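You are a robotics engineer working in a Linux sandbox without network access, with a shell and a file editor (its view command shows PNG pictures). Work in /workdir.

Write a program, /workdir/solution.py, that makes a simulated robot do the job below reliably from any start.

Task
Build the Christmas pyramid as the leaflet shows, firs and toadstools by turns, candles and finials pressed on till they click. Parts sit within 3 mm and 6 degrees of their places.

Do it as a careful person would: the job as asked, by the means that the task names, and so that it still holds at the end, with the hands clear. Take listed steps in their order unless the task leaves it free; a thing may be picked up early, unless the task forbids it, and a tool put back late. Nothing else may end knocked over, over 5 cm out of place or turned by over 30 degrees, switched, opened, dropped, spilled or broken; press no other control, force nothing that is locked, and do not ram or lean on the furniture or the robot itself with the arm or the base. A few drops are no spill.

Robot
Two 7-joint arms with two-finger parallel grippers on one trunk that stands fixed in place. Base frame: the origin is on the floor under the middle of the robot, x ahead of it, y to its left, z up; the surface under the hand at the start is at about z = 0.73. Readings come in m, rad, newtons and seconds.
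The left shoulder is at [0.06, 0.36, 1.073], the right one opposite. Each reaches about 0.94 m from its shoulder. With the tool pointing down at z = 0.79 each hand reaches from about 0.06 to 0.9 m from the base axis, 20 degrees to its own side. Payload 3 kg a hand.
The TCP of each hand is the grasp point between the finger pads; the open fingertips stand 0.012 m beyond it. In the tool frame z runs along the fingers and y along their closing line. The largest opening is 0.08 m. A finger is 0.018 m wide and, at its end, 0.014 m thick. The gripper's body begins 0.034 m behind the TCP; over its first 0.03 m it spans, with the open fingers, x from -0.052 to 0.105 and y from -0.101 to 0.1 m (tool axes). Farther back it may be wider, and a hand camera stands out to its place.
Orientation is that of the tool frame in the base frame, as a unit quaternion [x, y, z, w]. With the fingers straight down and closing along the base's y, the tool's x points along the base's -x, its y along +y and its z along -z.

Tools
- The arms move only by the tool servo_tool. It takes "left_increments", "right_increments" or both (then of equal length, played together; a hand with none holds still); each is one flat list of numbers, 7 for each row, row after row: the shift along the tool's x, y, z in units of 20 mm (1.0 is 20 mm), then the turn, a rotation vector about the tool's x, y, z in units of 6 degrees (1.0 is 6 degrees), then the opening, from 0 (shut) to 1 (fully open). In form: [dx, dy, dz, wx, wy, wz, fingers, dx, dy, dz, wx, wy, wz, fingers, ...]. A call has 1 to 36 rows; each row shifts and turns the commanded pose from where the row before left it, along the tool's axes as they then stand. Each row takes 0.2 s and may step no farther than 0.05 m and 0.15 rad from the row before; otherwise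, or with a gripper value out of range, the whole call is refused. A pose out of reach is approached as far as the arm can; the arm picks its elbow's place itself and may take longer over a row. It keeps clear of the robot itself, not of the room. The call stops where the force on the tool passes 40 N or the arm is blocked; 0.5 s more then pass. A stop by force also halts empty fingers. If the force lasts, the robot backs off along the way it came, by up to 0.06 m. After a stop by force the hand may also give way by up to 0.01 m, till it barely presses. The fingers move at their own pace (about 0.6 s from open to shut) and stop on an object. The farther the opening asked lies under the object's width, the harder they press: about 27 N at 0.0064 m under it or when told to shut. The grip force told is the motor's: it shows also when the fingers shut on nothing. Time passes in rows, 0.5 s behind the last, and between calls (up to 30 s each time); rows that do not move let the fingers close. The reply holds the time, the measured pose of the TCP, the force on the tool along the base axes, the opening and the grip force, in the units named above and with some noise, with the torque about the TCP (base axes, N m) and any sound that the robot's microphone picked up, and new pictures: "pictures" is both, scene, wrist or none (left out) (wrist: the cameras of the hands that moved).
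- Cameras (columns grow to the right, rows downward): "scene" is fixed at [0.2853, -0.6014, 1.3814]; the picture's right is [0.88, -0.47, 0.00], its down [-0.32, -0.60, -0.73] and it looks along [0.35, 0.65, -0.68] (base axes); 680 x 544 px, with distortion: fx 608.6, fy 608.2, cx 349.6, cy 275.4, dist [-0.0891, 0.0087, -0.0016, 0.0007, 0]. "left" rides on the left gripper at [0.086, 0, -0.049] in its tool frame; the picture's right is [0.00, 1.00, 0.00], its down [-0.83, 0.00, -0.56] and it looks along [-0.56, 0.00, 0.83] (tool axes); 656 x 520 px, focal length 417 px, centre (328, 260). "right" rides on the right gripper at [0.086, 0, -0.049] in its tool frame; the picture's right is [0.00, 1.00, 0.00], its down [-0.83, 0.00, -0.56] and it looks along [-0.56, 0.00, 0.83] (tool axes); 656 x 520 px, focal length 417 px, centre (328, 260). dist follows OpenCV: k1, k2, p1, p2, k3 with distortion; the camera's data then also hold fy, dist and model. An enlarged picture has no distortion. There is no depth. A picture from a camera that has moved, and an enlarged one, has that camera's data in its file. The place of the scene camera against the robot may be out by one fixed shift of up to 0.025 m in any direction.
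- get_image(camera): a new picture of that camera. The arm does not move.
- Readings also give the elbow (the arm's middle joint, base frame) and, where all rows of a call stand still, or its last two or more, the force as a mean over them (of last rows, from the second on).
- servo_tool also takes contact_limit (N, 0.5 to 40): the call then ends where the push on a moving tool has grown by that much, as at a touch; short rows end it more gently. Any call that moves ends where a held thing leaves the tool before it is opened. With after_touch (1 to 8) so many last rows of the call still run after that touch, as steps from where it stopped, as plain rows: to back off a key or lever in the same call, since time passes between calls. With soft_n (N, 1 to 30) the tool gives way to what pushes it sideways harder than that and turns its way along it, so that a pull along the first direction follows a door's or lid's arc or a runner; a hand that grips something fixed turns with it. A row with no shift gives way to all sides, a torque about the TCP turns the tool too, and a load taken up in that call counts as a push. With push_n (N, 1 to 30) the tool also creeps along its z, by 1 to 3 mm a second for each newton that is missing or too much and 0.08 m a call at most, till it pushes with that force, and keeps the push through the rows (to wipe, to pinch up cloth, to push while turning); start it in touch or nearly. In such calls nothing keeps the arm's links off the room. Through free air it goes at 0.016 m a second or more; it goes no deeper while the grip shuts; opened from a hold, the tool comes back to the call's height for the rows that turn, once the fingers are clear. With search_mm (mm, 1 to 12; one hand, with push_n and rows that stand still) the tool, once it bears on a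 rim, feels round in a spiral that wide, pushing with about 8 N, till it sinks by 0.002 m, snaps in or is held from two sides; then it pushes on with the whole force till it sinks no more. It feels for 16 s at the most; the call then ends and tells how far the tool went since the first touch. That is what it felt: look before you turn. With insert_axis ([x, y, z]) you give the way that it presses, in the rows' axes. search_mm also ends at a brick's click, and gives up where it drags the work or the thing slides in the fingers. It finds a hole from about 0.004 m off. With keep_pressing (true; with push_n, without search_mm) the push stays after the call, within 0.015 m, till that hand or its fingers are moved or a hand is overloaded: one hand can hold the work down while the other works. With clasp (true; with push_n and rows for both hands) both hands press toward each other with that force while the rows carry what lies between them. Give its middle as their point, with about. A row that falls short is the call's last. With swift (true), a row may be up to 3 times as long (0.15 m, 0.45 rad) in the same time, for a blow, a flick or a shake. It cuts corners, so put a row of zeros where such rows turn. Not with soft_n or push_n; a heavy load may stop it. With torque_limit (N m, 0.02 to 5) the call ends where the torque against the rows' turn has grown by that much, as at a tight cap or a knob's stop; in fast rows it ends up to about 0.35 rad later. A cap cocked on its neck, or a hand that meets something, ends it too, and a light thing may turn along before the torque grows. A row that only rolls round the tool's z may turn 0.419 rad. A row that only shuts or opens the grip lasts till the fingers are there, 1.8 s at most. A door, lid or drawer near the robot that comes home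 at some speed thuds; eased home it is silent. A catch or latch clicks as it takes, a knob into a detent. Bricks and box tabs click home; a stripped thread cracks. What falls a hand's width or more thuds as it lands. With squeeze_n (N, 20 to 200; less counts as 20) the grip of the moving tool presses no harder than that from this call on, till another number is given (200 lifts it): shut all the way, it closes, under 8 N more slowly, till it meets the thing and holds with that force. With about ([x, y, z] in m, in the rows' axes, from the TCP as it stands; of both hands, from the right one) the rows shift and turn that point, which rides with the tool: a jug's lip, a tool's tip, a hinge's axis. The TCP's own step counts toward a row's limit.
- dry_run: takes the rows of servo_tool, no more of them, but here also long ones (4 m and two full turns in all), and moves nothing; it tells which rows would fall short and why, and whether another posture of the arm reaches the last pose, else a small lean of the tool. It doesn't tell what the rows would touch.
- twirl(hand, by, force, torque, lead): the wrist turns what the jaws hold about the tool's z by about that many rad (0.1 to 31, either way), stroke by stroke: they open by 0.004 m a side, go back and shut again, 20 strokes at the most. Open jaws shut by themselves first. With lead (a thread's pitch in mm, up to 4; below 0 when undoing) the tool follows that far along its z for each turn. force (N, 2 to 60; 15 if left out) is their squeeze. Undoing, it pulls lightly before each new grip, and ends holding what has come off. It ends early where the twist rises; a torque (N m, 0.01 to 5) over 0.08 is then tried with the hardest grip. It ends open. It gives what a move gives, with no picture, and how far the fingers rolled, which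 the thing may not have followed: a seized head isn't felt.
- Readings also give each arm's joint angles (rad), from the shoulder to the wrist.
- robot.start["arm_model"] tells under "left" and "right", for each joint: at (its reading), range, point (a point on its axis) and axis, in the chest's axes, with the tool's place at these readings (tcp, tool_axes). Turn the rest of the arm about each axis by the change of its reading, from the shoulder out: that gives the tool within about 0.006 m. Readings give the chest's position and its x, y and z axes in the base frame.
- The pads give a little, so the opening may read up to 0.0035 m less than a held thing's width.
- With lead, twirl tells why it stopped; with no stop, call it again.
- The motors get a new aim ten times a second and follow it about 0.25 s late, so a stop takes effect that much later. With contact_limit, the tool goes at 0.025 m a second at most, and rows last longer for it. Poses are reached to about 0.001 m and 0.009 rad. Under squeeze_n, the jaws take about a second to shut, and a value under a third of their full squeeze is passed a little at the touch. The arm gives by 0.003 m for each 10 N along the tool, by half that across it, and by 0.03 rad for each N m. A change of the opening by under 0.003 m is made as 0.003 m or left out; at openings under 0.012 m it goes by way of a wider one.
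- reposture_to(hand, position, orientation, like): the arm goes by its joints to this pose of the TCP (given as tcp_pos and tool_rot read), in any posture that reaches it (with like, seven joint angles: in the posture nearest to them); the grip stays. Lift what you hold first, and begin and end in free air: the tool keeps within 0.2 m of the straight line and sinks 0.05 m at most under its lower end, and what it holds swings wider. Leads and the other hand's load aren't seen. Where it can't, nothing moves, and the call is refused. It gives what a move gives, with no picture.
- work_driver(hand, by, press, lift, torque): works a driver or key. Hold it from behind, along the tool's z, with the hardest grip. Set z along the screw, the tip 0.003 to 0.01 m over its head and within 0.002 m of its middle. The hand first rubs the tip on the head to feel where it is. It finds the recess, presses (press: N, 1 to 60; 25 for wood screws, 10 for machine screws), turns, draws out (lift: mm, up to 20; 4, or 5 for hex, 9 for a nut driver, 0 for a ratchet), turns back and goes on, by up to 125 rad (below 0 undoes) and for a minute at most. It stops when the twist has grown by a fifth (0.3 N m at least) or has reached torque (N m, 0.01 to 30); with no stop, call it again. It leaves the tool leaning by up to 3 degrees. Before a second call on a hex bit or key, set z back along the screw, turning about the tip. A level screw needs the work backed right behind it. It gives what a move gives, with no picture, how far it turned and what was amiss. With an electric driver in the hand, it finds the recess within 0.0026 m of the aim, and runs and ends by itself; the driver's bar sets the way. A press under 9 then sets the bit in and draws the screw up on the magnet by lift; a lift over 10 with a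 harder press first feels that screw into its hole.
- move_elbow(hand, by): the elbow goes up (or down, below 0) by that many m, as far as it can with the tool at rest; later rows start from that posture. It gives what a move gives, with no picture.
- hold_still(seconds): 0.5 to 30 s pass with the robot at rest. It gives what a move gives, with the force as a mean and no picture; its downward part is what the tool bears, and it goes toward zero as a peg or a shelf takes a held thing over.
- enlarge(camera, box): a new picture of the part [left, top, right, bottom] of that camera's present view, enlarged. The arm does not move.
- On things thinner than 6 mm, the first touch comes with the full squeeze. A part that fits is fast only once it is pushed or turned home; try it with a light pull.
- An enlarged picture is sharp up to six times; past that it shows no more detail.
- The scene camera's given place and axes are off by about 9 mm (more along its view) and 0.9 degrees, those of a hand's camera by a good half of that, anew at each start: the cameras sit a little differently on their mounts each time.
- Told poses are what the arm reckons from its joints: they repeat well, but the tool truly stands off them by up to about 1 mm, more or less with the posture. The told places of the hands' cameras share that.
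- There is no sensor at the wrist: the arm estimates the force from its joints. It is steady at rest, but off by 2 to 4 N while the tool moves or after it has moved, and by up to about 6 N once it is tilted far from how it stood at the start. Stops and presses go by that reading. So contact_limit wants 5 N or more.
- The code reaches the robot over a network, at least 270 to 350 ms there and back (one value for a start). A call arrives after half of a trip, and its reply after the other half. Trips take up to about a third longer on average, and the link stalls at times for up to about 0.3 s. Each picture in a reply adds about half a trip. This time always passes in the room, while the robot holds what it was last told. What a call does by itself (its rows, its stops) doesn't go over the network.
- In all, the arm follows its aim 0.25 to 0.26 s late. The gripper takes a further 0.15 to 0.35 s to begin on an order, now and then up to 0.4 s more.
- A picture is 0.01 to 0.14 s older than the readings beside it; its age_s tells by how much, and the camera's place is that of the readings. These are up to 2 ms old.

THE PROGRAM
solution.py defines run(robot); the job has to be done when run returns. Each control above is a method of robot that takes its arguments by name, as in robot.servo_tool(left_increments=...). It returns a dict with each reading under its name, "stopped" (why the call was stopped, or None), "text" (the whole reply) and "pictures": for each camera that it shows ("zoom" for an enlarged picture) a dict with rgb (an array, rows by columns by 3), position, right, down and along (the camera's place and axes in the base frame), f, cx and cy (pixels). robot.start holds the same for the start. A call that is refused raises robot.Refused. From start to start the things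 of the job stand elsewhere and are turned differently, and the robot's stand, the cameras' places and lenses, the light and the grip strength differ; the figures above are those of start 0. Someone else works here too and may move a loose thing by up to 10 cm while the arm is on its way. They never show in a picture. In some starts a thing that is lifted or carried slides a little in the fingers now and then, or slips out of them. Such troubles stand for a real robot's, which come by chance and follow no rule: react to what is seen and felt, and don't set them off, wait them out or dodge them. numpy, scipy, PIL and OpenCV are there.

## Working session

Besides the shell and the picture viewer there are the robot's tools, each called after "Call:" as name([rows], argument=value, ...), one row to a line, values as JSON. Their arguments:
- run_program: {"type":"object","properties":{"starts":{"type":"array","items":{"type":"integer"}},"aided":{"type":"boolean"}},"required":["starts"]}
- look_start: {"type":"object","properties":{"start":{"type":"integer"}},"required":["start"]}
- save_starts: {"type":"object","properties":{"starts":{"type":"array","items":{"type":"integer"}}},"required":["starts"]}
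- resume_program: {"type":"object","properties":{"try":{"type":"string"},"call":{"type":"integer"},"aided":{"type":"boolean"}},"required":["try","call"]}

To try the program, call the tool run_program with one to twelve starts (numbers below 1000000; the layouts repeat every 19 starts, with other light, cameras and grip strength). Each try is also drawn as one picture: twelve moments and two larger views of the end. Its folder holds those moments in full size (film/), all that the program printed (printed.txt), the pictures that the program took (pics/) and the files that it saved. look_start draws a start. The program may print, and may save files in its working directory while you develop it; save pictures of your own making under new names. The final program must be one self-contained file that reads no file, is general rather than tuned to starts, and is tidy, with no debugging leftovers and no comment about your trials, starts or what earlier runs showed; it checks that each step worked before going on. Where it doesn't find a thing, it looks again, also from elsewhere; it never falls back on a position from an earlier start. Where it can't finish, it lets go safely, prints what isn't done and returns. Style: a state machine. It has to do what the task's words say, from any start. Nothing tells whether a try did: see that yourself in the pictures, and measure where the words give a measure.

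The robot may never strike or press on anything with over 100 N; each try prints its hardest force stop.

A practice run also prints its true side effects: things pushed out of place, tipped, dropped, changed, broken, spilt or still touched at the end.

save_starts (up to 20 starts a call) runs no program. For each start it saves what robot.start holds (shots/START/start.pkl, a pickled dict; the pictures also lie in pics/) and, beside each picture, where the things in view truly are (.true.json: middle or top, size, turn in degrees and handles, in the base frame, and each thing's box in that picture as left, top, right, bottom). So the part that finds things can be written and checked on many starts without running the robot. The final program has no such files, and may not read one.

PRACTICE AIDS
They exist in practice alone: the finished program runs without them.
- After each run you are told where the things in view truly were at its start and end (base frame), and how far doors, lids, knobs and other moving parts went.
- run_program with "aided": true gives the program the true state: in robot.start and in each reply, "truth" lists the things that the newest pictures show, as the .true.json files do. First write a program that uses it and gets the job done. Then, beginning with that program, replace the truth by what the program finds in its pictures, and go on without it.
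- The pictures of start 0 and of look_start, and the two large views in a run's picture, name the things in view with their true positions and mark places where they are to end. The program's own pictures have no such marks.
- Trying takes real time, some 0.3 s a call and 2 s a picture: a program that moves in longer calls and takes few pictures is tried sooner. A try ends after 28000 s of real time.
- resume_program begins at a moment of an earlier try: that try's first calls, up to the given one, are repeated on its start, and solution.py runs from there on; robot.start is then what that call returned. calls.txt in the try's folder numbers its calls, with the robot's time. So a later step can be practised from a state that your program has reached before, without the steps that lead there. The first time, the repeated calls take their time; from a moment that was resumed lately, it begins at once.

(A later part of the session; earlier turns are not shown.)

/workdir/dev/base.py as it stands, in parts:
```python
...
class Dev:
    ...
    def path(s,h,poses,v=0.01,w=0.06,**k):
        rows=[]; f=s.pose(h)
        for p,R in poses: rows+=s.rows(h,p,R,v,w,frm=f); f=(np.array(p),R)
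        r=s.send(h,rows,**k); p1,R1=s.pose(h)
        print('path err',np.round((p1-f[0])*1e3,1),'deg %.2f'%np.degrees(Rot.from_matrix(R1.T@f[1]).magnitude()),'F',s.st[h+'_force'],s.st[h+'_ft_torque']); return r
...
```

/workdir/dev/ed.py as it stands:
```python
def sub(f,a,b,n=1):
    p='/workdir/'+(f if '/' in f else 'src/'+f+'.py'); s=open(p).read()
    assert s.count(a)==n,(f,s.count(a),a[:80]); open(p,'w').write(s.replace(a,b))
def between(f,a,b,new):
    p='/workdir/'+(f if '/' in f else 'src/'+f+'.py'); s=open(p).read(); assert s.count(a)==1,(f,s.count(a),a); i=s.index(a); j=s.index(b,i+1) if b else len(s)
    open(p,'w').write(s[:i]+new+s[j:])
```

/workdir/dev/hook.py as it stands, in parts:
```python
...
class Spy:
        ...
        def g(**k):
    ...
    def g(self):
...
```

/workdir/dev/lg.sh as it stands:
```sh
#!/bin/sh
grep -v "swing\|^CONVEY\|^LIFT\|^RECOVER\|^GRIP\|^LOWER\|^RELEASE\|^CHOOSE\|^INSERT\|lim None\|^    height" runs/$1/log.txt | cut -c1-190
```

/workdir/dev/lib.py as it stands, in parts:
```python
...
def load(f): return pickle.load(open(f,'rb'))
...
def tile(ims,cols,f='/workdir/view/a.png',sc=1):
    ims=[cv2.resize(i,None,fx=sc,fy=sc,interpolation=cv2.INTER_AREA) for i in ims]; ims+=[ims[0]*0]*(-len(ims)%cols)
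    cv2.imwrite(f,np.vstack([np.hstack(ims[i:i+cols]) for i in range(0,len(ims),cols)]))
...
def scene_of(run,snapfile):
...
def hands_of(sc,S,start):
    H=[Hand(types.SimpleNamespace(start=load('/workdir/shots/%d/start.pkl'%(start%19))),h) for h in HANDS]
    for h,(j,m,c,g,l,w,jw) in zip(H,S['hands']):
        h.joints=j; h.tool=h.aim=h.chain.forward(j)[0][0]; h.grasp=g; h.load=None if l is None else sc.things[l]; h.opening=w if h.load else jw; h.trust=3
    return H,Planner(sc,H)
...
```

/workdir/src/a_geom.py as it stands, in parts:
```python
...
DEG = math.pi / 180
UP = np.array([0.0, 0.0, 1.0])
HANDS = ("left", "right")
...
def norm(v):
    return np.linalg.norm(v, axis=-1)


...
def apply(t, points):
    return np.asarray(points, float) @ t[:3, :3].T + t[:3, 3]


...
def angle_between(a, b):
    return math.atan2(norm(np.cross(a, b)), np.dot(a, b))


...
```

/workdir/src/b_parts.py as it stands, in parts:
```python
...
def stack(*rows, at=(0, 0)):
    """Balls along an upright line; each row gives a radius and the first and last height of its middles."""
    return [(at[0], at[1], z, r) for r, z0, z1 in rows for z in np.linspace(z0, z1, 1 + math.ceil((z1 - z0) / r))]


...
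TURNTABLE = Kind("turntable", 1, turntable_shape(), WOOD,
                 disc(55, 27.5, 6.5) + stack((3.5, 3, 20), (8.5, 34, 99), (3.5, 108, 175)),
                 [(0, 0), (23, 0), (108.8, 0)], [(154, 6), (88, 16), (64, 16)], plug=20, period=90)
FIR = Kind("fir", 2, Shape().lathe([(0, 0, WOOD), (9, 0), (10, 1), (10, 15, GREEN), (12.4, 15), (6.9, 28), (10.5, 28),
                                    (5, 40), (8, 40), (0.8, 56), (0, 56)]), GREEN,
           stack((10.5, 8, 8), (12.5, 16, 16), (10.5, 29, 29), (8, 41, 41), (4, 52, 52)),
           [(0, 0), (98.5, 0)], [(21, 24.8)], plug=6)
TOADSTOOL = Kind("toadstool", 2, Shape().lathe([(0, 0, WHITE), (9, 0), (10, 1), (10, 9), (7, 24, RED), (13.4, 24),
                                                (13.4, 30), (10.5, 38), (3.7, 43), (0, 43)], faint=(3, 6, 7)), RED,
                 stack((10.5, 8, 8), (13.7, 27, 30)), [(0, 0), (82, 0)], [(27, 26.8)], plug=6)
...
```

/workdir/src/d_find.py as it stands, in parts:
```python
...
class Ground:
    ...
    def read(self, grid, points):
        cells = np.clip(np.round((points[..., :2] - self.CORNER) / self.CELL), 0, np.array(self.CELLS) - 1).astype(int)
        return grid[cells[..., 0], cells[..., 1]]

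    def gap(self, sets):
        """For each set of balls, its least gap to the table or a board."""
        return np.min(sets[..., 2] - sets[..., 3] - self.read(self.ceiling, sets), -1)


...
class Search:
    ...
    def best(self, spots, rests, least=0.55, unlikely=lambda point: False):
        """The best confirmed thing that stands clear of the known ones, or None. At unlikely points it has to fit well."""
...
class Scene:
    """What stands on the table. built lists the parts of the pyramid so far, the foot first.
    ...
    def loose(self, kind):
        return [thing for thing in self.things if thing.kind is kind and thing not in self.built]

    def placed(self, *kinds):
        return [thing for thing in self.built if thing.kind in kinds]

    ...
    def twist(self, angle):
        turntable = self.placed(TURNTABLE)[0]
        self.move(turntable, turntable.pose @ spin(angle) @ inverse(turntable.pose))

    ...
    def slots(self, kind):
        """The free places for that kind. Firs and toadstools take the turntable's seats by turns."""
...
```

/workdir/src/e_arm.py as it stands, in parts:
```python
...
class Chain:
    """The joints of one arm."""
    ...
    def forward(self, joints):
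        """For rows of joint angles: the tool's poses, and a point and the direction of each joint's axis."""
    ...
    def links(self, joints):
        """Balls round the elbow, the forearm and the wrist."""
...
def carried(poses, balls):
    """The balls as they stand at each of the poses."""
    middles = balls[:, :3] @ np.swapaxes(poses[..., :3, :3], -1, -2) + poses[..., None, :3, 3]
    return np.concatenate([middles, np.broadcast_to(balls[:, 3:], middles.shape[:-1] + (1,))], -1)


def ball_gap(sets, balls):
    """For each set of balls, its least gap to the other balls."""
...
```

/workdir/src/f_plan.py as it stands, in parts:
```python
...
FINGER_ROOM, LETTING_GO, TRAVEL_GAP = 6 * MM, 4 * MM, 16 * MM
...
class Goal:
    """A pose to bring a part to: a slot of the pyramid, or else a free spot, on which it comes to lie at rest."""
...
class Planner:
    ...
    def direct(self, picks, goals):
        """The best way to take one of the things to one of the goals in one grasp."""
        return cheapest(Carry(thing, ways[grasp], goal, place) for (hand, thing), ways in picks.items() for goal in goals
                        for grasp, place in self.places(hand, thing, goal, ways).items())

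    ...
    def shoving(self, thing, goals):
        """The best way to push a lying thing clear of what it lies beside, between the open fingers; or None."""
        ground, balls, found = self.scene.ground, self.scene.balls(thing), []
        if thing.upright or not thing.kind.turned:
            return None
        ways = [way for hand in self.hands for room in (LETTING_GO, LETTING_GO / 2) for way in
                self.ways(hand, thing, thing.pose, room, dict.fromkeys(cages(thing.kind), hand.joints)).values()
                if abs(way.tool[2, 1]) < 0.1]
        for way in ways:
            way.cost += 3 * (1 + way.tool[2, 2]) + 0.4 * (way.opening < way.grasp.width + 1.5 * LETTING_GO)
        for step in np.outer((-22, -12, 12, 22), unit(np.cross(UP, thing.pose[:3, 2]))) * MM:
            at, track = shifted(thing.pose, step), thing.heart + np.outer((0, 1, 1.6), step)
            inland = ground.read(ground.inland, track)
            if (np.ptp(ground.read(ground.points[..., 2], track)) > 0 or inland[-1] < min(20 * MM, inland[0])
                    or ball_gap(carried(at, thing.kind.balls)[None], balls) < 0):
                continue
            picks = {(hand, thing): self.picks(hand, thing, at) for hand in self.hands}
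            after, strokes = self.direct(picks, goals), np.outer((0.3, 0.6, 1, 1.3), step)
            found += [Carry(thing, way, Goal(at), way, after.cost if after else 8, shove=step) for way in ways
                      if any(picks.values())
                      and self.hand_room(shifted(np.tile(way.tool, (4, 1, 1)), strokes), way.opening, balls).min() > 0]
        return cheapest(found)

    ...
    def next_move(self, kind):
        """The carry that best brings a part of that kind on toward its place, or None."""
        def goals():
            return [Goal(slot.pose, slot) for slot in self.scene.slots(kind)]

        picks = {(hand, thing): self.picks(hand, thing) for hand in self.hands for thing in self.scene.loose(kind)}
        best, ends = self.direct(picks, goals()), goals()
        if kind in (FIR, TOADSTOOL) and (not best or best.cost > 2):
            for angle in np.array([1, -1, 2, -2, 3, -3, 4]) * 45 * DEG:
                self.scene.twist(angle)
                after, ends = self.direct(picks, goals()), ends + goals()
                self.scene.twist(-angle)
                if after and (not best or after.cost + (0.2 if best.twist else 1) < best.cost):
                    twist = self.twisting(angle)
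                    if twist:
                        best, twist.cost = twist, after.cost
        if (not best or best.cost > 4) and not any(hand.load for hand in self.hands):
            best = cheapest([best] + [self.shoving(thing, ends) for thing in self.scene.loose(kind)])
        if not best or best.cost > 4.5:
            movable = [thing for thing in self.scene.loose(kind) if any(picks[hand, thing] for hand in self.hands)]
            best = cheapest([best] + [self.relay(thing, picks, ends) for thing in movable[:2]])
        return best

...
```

View /workdir/view/a.png

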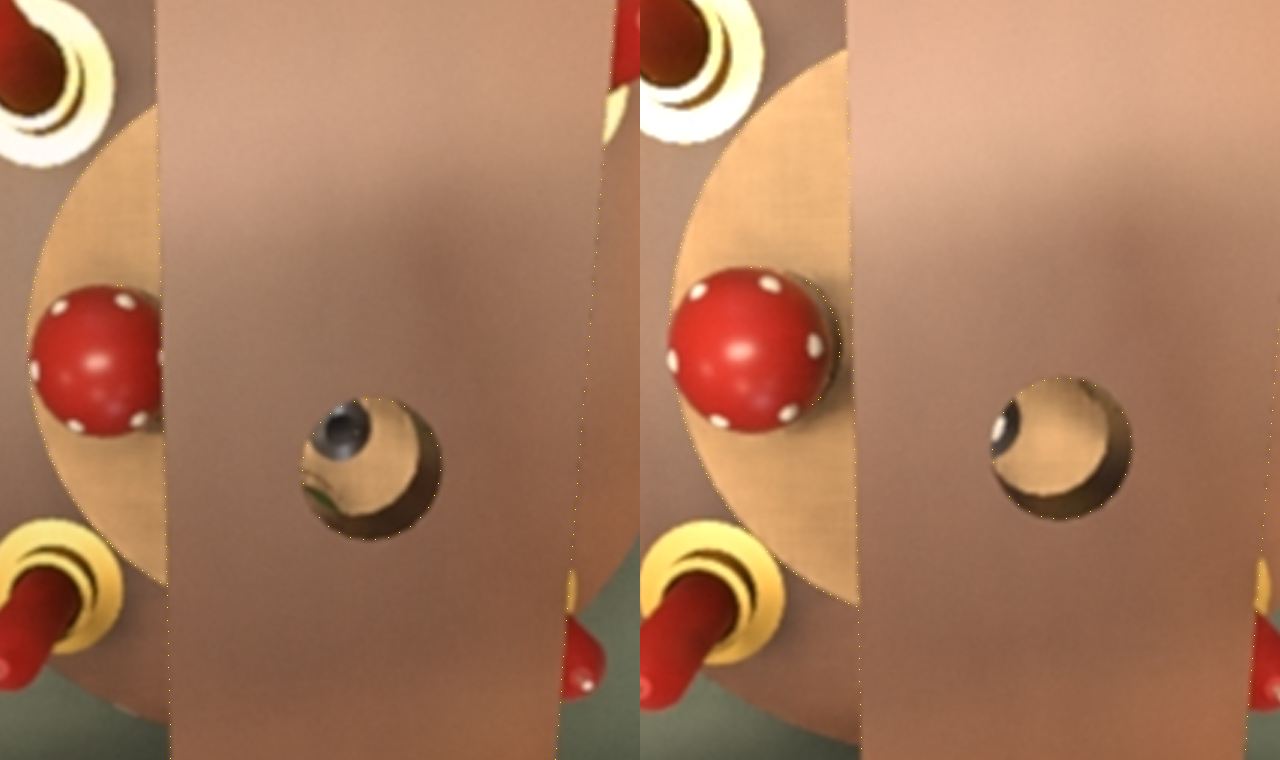

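```bash
cd /workdir && export OMP_NUM_THREADS=1 OPENBLAS_NUM_THREADS=1 && cat > dev/t56.py <<'E'
exec(open('/workdir/dev/lib.py').read())
ims=[]
for st in (10,0):
    S=load('shots/%d/start.pkl'%st); p=S['pictures']['scene']; im=cv2.resize(np.array(p['rgb'])[:,:,::-1],None,fx=1.5,fy=1.5).copy()
    R=np.array([p['right'],p['down'],p['along']])
    def circ(x,r,col):
        d=R@(x-np.array(p['position'])); u=d[:2]/d[2]; r2=u@u
        if d[2]<0.1 or r2>1: return
        u=u*(1+p['dist'][0]*r2+p['dist'][1]*r2*r2); u=(u*p['f']+(p['cx'],p['cy']))*1.5; cv2.circle(im,(int(u[0]),int(u[1])),int(r*p['f']/d[2]*1.5),col,1)
    for h in HANDS:
        c=Chain(S,h); q=np.array(S[h+'_joint angles']); L=c.links(q)[0]; _,pts,ax=c.forward(q)
        for b in L: circ(b[:3],b[3],(0,255,255))
        for sg,col in ((1,(0,255,0)),(-1,(0,0,255))): circ(pts[0,5]+ax[0,5]*sg*0.085,0.05,col)
        print(h,ax[0,5])
    ims.append(im[:,:760])
tile(ims,2)
E
python3 dev/t56.py
```

```text
left [-0.  1. -0.]
right [-0.4  0.9  0. ]
left [ 0.3  1.  -0. ]
right [-0.2  1.   0. ]
```

View /workdir/view/a.png

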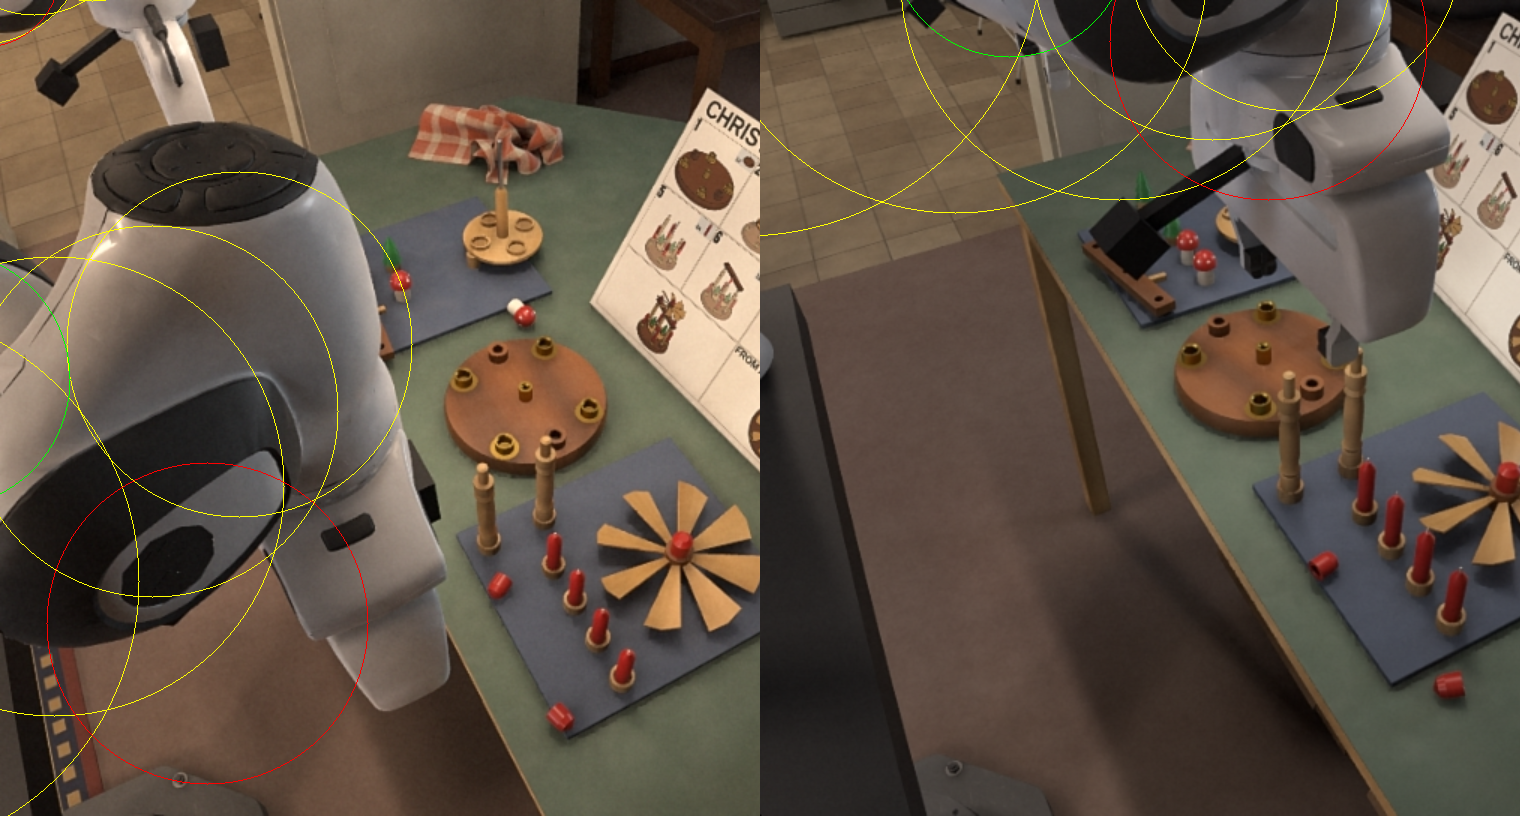

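```bash
cd /workdir && export OMP_NUM_THREADS=1 OPENBLAS_NUM_THREADS=1 && python3 - <<'E'
exec(open('dev/ed.py').read())
between('e_arm','    def links(self, joints):','def hand_boxes','''    def links(self, joints):
        """Balls round the forearm from the elbow on, round the shell on its side, and round the wrist."""
        tools, points, axes = self.forward(joints)
        elbow, wrist, head = points[:, 3], points[:, 5], tools[:, :3, 3] - tools[:, :3, 2] * 0.205
        line = [elbow + (wrist - elbow) * share for share in np.linspace(0, 1, 7)]
        shell = [wrist + axes[:, 4] * back - axes[:, 5] * out for back, out in ((0, 0.078), (0.07, 0.072), (0.14, 0.06))]
        middles = np.stack(line + shell + [(wrist + head) / 2, head], 1)
        radii = np.array([0.08] * 7 + [0.07, 0.062, 0.055, 0.07, 0.07])
        return np.dstack([middles, np.broadcast_to(radii, middles.shape[:2])])


''')
E
python3 - <<'E'
exec(open('/workdir/dev/lib.py').read())
import os
run='019_start67'
sc,S=scene_of(run,'s110_recover'); H,P=hands_of(sc,S,67); h=H[0]; L=h.chain.links(h.joints)[0]
t=sc.placed(TURNTABLE)[0]; print(np.array([ball_gap(b[None,None],t.balls)[0] for b in L])*1e3)
# how near did the shell come in all earlier runs without being blocked?
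out=[]
for r in sorted(glob.glob('/workdir/runs/01[6-9]_start*')):
    r=r.split('/')[-1]; ch={}
    if not os.path.exists('/workdir/runs/%s/ground.pkl'%r): continue
    st=load('/workdir/shots/%d/start.pkl'%(int(r.split('start')[1])%19)); C=[Chain(st,h) for h in HANDS]; K={k.name:k for k in Scene.KINDS}
    for f in sorted(glob.glob('/workdir/runs/%s/s*.pkl'%r)):
        S=load(f); k=S['hand']; L=C[k].links(S['hands'][k][0])[0][7:10]
        balls=np.vstack([carried(p,K[n].balls) for n,p,_,_ in S['things']]); g=min(ball_gap(L[None],balls)[0],np.min(L[:,2]-L[:,3])-0.74)
        if g<0.012: out.append((round(g*1e3),r,os.path.basename(f)))
for o in sorted(out)[:25]: print(o)
E
```

```text
[100.  100.  100.  100.   89.7  53.1  42.7 -15.5  31.8 100.   64.5 100. ]
(-36, '018_start56', 's101_grip.pkl')
(-36, '018_start56', 's102_lift.pkl')
(-29, '018_start56', 's107_release.pkl')
(-28, '018_start56', 's106_insert.pkl')
(-17, '018_start55', 's106_grip.pkl')
(-17, '018_start55', 's107_lift.pkl')
(-16, '019_start67', 's110_approach.pkl')
(-16, '019_start67', 's110_choose.pkl')
(-16, '019_start67', 's110_recover.pkl')
(-8, '019_start63', 's251_grip.pkl')
(-8, '019_start63', 's252_lift.pkl')
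(-7, '018_start56', 's275_release.pkl')
(-5, '018_start48', 's093_grip.pkl')
(-5, '018_start48', 's094_lift.pkl')
(-4, '019_start63', 's258_release.pkl')
(-3, '018_start56', 's103_convey.pkl')
(-3, '019_start67', 's113_grip.pkl')
(-3, '019_start67', 's114_lift.pkl')
(-3, '019_start72', 's137_release.pkl')
(-1, '016_start47', 's079_release.pkl')
(-1, '018_start56', 's104_aim.pkl')
(0, '018_start56', 's100_lower.pkl')
(0, '018_start56', 's109_approach.pkl')
(0, '018_start56', 's109_choose.pkl')
(1, '018_start56', 's109_check.pkl')
```

```bash
cd /workdir && export OMP_NUM_THREADS=1 OPENBLAS_NUM_THREADS=1 && python3 - <<'E'
exec(open('/workdir/dev/lib.py').read())
for r,s in (('018_start56','s101_grip'),('018_start56','s107_release'),('018_start55','s106_grip'),('019_start63','s251_grip'),('018_start56','s275_release'),('018_start48','s093_grip'),('019_start67','s113_grip')):
    sc,S=scene_of(r,s); H,P=hands_of(sc,S,int(r[-2:])); h=H[S['hand']]; L=h.chain.links(h.joints)[0][7:10]
    print(r,s,h.name,L[0]*1e3,'ground',round(sc.ground.gap(L[None])[0]*1e3),'table',sc.ground.read(sc.ground.table,L[:,:3]),[(t.kind.name,[round(ball_gap(b[None,None],t.balls)[0]*1e3) for b in L]) for t in sc.things if ball_gap(L[None],t.balls)[0]<0.01])
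    _,p,a=h.chain.forward(h.joints); F=np.array([np.cross(a[0,4],-a[0,5]),-a[0,5],a[0,4]])
    for t in sc.things:
        if ball_gap(L[None],t.balls)[0]<0.01:
            d=norm(t.balls[:,None,:3]-L[:,:3])-t.balls[:,None,3]-L[:,3]; b=t.balls[np.argmin(d.min(1))]; print('    local (across,out,back)',F@(b[:3]-p[0,5])*1e3,'r',b[3]*1e3)
sc,S=scene_of('019_start67','s110_recover'); H,P=hands_of(sc,S,67); h=H[0]; _,p,a=h.chain.forward(h.joints); F=np.array([np.cross(a[0,4],-a[0,5]),-a[0,5],a[0,4]]); print('blocked',F@(apply(sc.placed(TURNTABLE)[0].pose,UP*.178)-p[0,5])*1e3)
E
```

```text
018_start56 s101_grip right [ 524.1   37.8 1031.3   70. ] ground 124 table [1 1 1] [('turntable', [56, -4, -36])]
    local (across,out,back) [ 13.4  77.6 145. ] r 3.5
018_start56 s107_release right [ 510.2   34.4 1026.4   70. ] ground 120 table [1 1 1] [('turntable', [65, 7, -29]), ('fir', [100, 100, 5])]
    local (across,out,back) [ -1.1  84.  157.7] r 3.5
    local (across,out,back) [ -1.4  26.5 194.6] r 4.0
018_start55 s106_grip left [614.1  25.1 936.1  70. ] ground 136 table [1 1 1] [('turntable', [-17, 51, 100])]
    local (across,out,back) [ 34.8 101.2 -37.6] r 3.5
019_start63 s251_grip right [ 656.1 -212.5  913.7   70. ] ground 14 table [1 1 1] [('vane wheel', [100, 56, -8])]
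    local (across,out,back) [  9.6  43.3 192.9] r 9.000000000000002
018_start56 s275_release right [ 668.3 -173.   886.9   70. ] ground 23 table [1 1 1] [('vane wheel', [23, -5, -7])]
    local (across,out,back) [  7.8 113.  158.9] r 9.000000000000002
018_start48 s093_grip left [738.  177.4 948.1  70. ] ground 148 table [1 1 1] [('turntable', [-5, 10, 100])]
    local (across,out,back) [-36.7 125.7  31.7] r 3.5
019_start67 s113_grip left [739.3 177.2 948.8  70. ] ground 149 table [1 1 1] [('turntable', [-3, 10, 100])]
    local (across,out,back) [-38.8 125.8  33.7] r 3.5
blocked [-37.8 118.6  -3.2]
```

```bash
cd /workdir && export OMP_NUM_THREADS=1 OPENBLAS_NUM_THREADS=1 && python3 - <<'E'
exec(open('dev/ed.py').read())
sub('e_arm','''        shell = [wrist + axes[:, 4] * back - axes[:, 5] * out for back, out in ((0, 0.078), (0.07, 0.072), (0.14, 0.06))]
''','''        inward = axes[:, 4] * np.sign(self.axes[4] @ (self.points[3] - self.points[5]))
        shell = [wrist + inward * back - axes[:, 5] * out for back, out in ((0, 0.078), (0.07, 0.072), (0.14, 0.06))]
''')
sub('e_arm','[0.07, 0.062, 0.055, 0.07, 0.07]','[0.066, 0.06, 0.055, 0.07, 0.07]')
E
cat > dev/t57.py <<'E'
exec(open('/workdir/dev/lib.py').read())
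import os
out=[]
for r in sorted(glob.glob('/workdir/runs/01[6-9]_start*')):
    r=r.split('/')[-1]
    if not os.path.exists('/workdir/runs/%s/ground.pkl'%r): continue
    st=load('/workdir/shots/%d/start.pkl'%(int(r.split('start')[1])%19)); C=[Chain(st,h) for h in HANDS]; K={k.name:k for k in Scene.KINDS}
    for f in sorted(glob.glob('/workdir/runs/%s/s*.pkl'%r)):
        S=load(f); k=S['hand']; L=C[k].links(S['hands'][k][0])[0][7:10]
        balls=np.vstack([carried(p,K[n].balls) for n,p,_,_ in S['things']]); g=min(ball_gap(L[None],balls)[0],np.min(L[:,2]-L[:,3])-0.74)
        if g<0.012: out.append((round(g*1e3),r,os.path.basename(f),HANDS[k]))
for o in sorted(out)[:25]: print(o)
E
python3 dev/t57.py; python3 dev/t42.py 019_start67:108:toa 018_start55:103:toa 2>&1 | tail; cat dev/t42.py
```

```text
(-13, '018_start55', 's106_grip.pkl', 'left')
(-13, '018_start55', 's107_lift.pkl', 'left')
(-12, '019_start67', 's110_approach.pkl', 'left')
(-12, '019_start67', 's110_choose.pkl', 'left')
(-12, '019_start67', 's110_recover.pkl', 'left')
(-1, '018_start48', 's093_grip.pkl', 'left')
(-1, '018_start48', 's094_lift.pkl', 'left')
(1, '019_start67', 's113_grip.pkl', 'left')
(1, '019_start67', 's114_lift.pkl', 'left')
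(1, '019_start72', 's137_release.pkl', 'left')
(3, '016_start47', 's079_release.pkl', 'left')
(8, '018_start55', 's105_lower.pkl', 'left')
(9, '018_start55', 's108_convey.pkl', 'left')
(12, '019_start72', 's136_insert.pkl', 'left')
019_start67:108:toa 2.3 s [(array([833.8, 262.1, 744.7]), [16, 0])]
   cost 2.5 left spot [-12.   -0.8   0. ] [-17.4   0.   21.5] True 0.0348 [833.  274.5 760.4] [ 0.1 -1.4 -9.9]
Traceback (most recent call last):
  File "/workdir/dev/t42.py", line 3, in <module>
    run,call,k=arg.split(':'); sc,S=scene_of(run,'s%03d_choose'%int(call)); H,P=hands_of(sc,S,int(run.split('start')[1]))
                                    ~~~~~~~~^^^^^^^^^^^^^^^^^^^^^^^^^^^^^^
  File "<string>", line 23, in scene_of
IndexError: list index out of range
exec(open('/workdir/dev/lib.py').read())
for arg in sys.argv[1:]:
    run,call,k=arg.split(':'); sc,S=scene_of(run,'s%03d_choose'%int(call)); H,P=hands_of(sc,S,int(run.split('start')[1]))
    kind={k.name[:3]:k for k in Scene.KINDS}[k]
    t0=time.time(); c=P.next_move(kind); print(arg,'%.1f s'%(time.time()-t0),[(t.heart*1e3,[len(P.picks(h,t)) for h in H]) for t in sc.loose(kind)])
    if c: print('   cost %.1f'%c.cost,c.pick.hand.name,'slot' if c.goal.slot else 'spot',c.shove is not None and c.shove*1e3,c.pick.grasp.tool[:3,3]*1e3,c.pick.grasp.firm,c.pick.opening,c.pick.tool[:3,3]*1e3,c.pick.tool[:3,2]*10)
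```

```bash
cd /workdir && export OMP_NUM_THREADS=1 OPENBLAS_NUM_THREADS=1 && python3 - <<'E'
exec(open('/workdir/dev/lib.py').read())
import os
for r,s in (('019_start67','s108_choose'),('019_start67','s100_choose')):
    fs=[os.path.basename(f)[:-4] for f in sorted(glob.glob('/workdir/runs/%s/s*_choose.pkl'%r))]
    if s not in fs: print(fs[:12]); continue
    sc,S=scene_of(r,s); H,P=hands_of(sc,S,67); kind=TOADSTOOL
    picks={(h,t):P.picks(h,t) for h in H for t in sc.loose(kind)}
    print([(round(w.cost,1),round(angle_between(-UP,w.tool[:3,2])/DEG),round(angle_between(-UP,g.tool[:3,2])/DEG),'up' if g.tool[2,0]>0 else 'low') for ws in picks.values() for g,w in ws.items()])
    for a in range(0,360,45):
        sc.twist(a*DEG); c=P.direct(picks,[Goal(x.pose,x) for x in sc.slots(kind)]); sc.twist(-a*DEG); print(a,c and round(c.cost,1),end='; ')
    print(S['things'][-1][0])
E
```

```text
[(np.float64(1.7), 38, 120, 'up'), (np.float64(1.9), 38, 120, 'up'), (np.float64(1.0), 8, 90, 'low'), (np.float64(1.2), 8, 90, 'up'), (np.float64(2.8), 38, 120, 'up'), (np.float64(1.6), 8, 90, 'up'), (np.float64(2.8), 16, 75, 'low'), (np.float64(0.9), 8, 90, 'low'), (np.float64(1.4), 23, 105, 'up'), (np.float64(1.4), 8, 90, 'low'), (np.float64(1.5), 23, 105, 'up'), (np.float64(1.2), 23, 105, 'low'), (np.float64(1.3), 23, 105, 'low'), (np.float64(2.3), 23, 105, 'up'), (np.float64(2.1), 23, 105, 'low'), (np.float64(1.2), 8, 90, 'up')]
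0 None; 45 None; 90 None; 135 None; 180 None; 225 None; 270 None; 315 None; finial
['s022_choose', 's032_choose', 's044_choose', 's056_choose', 's067_choose', 's079_choose', 's087_choose', 's099_choose', 's108_choose', 's110_choose', 's122_choose', 's135_choose']
```

```bash
cd /workdir && export OMP_NUM_THREADS=1 OPENBLAS_NUM_THREADS=1 && python3 - <<'E'
exec(open('dev/ed.py').read())
sub('f_plan','''        if not best or best.cost > 4.5:
''','''        if not best or best.cost > 4.5 or best.shove is not None:
''')
sub('f_plan','''            way.cost += 3 * (1 + way.tool[2, 2]) + 0.4 * (way.opening < way.grasp.width + 1.5 * LETTING_GO)
''','''            way.cost += 3 * (1 + way.tool[2, 2]) + 0.4 * (way.opening < way.grasp.width + 1.5 * LETTING_GO)
            way.cost += thing.kind in (FIR, TOADSTOOL)
''')
E
python3 dev/t42.py 019_start67:108:toa; grep -l SHOVE runs/*/log.txt; sh dev/lg.sh 019_start72 | grep -B8 -A22 "TROUBLE the turntable" | cut -c1-160
```

```text
019_start67:108:toa 8.6 s [(array([833.8, 262.1, 744.7]), [16, 0])]
   cost 2.2 left spot False [-6.  0. 27.] True 0.0388 [833.4 267.4 750. ] [ 0.1 -1.4 -9.9]
runs/017_start38/log.txt
runs/019_start57/log.txt
runs/019_start63/log.txt
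CHECK t=134 call 44 view 28
    refit v28 q 0.90 [-10.6   0.2  -0. ] [ 1.2 10.5 -0.8] err [-0.2 -1.1  0.8] tilt 91/90 z0 -2
   finial err [-0.2 -1.1  0.8] tilt 91/90 z0 -2
  plan turntable left cost 0.2 twist 0 slot tilts 0/0 low at [  0.   0. 157.] open 18
APPROACH t=134 call 44 view 28
    confirm turntable v[29] score 0.82 moved [-0.  -0.9 -0.2] 
   turntable err [ 1.1  0.1 -0.2] tilt 0/0 z0 10
   #48 servo l rows 13 lim 8 -> z 166.1 F [0.3, 0.8, 1.9] open 17.8  
  TROUBLE the turntable has left the fingers
REVIEW t=152 call 50 view 29
    confirm foot v[30, 31, 32] score 0.75 moved [-0.3 -0.6 -1. ] 
    confirm beam v[30, 31, 32] score 0.98 moved [-0.  -0.1 -0.3] 
    confirm toadstool v[30, 31, 32] score 0.83 moved [-1.2 -2.8 -1.4] 
    confirm toadstool v[30, 31, 32] score 0.94 moved [ 0.6 -0.6  2. ] 
    confirm fir v[30, 31, 32] score 0.82 moved [ 0.2 -0.1  2. ] 
    confirm fir v[30, 31, 32] score 0.84 moved [ 0.6 -0.   0.7] 
    forgot [] missing ['turntable']
   cpu 7.1
SEARCH t=162 call 57 view 32
    confirm foot v[33, 34, 35, 36, 37, 38, 39, 40, 41, 42] score 0.80 moved [0.7 1.2 0.6] 
    confirm vane wheel v[33, 34, 35, 36, 37, 38, 39, 40, 41, 42] score 0.98 moved [ 0.4 -0.3  0.5] 
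    confirm beam v[33, 34, 35, 36, 37, 38, 39, 40, 41, 42] score 0.98 moved [ 0.2  0.3 -0.4] 
    confirm pillar v[33, 34, 35, 36, 37, 38, 39, 40, 41, 42] score 0.89 moved [0.2 0.4 0. ] potted
    confirm pillar v[33, 34, 35, 36, 37, 38, 39, 40, 41, 42] score 0.84 moved [ 0.2 -0.3  0.5] potted
    confirm toadstool v[33, 34, 35, 36, 37, 38, 39, 40, 41, 42] score 0.93 moved [1.  3.2 1.2] 
    confirm toadstool v[33, 34, 35, 36, 37, 38, 39, 40, 41, 42] score 0.96 moved [-0.9  0.9 -0. ] 
    confirm candle v[33, 34, 35, 36, 37, 38, 39, 40, 41, 42] score 0.93 moved [ 0.2 -0.4  1.5] potted
    confirm candle v[33, 34, 35, 36, 37, 38, 39, 40, 41, 42] score 0.88 moved [ 0.5 -0.1  1.3] potted
    confirm candle v[33, 34, 35, 36, 37, 38, 39, 40, 41, 42] score 0.93 moved [ 0.3 -0.3  1.3] potted
    confirm candle v[33, 34, 35, 36, 37, 38, 39, 40, 41, 42] score 0.89 moved [ 0.2 -0.3  1.1] potted
    confirm fir v[33, 34, 35, 36, 37, 38, 39, 40, 41, 42] score 0.86 moved [-0.   0.   0.4] 
```

```bash
cd /workdir && cat mk.py; sed -n 1,30p src/a_geom.py; awk 'length>120{n++} length>125{m++} END{print n,m,NR}' src/*.py; python3 mk.py final; python3 -m pyflakes solution.py 2>&1 | head; grep -n "truth\|pickle\|open(" solution.py
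```

```text
# usage: mk.py final | dev [stop_after] [run_dir snapshot]
import sys,pickle,base64,glob
src=''.join(open('/workdir/src/'+f+'.py').read() for f in('a_geom','b_parts','c_fit','d_find','e_arm','f_plan','g_hand','h_job'))
if sys.argv[1]=='dev':
    src=src.replace('''            print(f"The {thing.kind.name} is in place.")\n''','')+open('/workdir/dev/hook.py').read()+'STOP_AFTER=%d\n'%int((sys.argv[2:] or [0])[0])
    if len(sys.argv)>3:
        d=dict(ground=pickle.load(open(sys.argv[3]+'/ground.pkl','rb')),snap=pickle.load(open(glob.glob(sys.argv[3]+'/s%03d_choose.pkl'%int(sys.argv[4]))[0],'rb')))
        src+='import base64\nRESUME=pickle.loads(base64.b64decode(%r))\n'%base64.b64encode(pickle.dumps(d))
    else: src+='RESUME=None\n'
open('/workdir/solution.py','w').write(src); compile(src,'s','exec')
import collections
import copy
import functools
import itertools
import math
import re

import cv2
import numpy as np
from scipy.sparse.csgraph import dijkstra
from scipy.spatial.transform import Rotation

MM = 1e-3
DEG = math.pi / 180
UP = np.array([0.0, 0.0, 1.0])
HANDS = ("left", "right")
TABLE_TOP, BOARD_TOP = 0.73, 0.74
PLAIN, RED, GREEN, WOOD, BROWN, WHITE, BOARD, TABLE = range(8)


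# ------------------------------------------------------------------ poses

def unit(v):
    v = np.asarray(v, float)
    return v / (np.linalg.norm(v, axis=-1, keepdims=True) + 1e-12)


def norm(v):
    return np.linalg.norm(v, axis=-1)

31 11 2386
python3.13: No module named pyflakes
908:    def in_the_open(self, hearts):
928:                best = best[self.in_the_open(hearts[best])]
```

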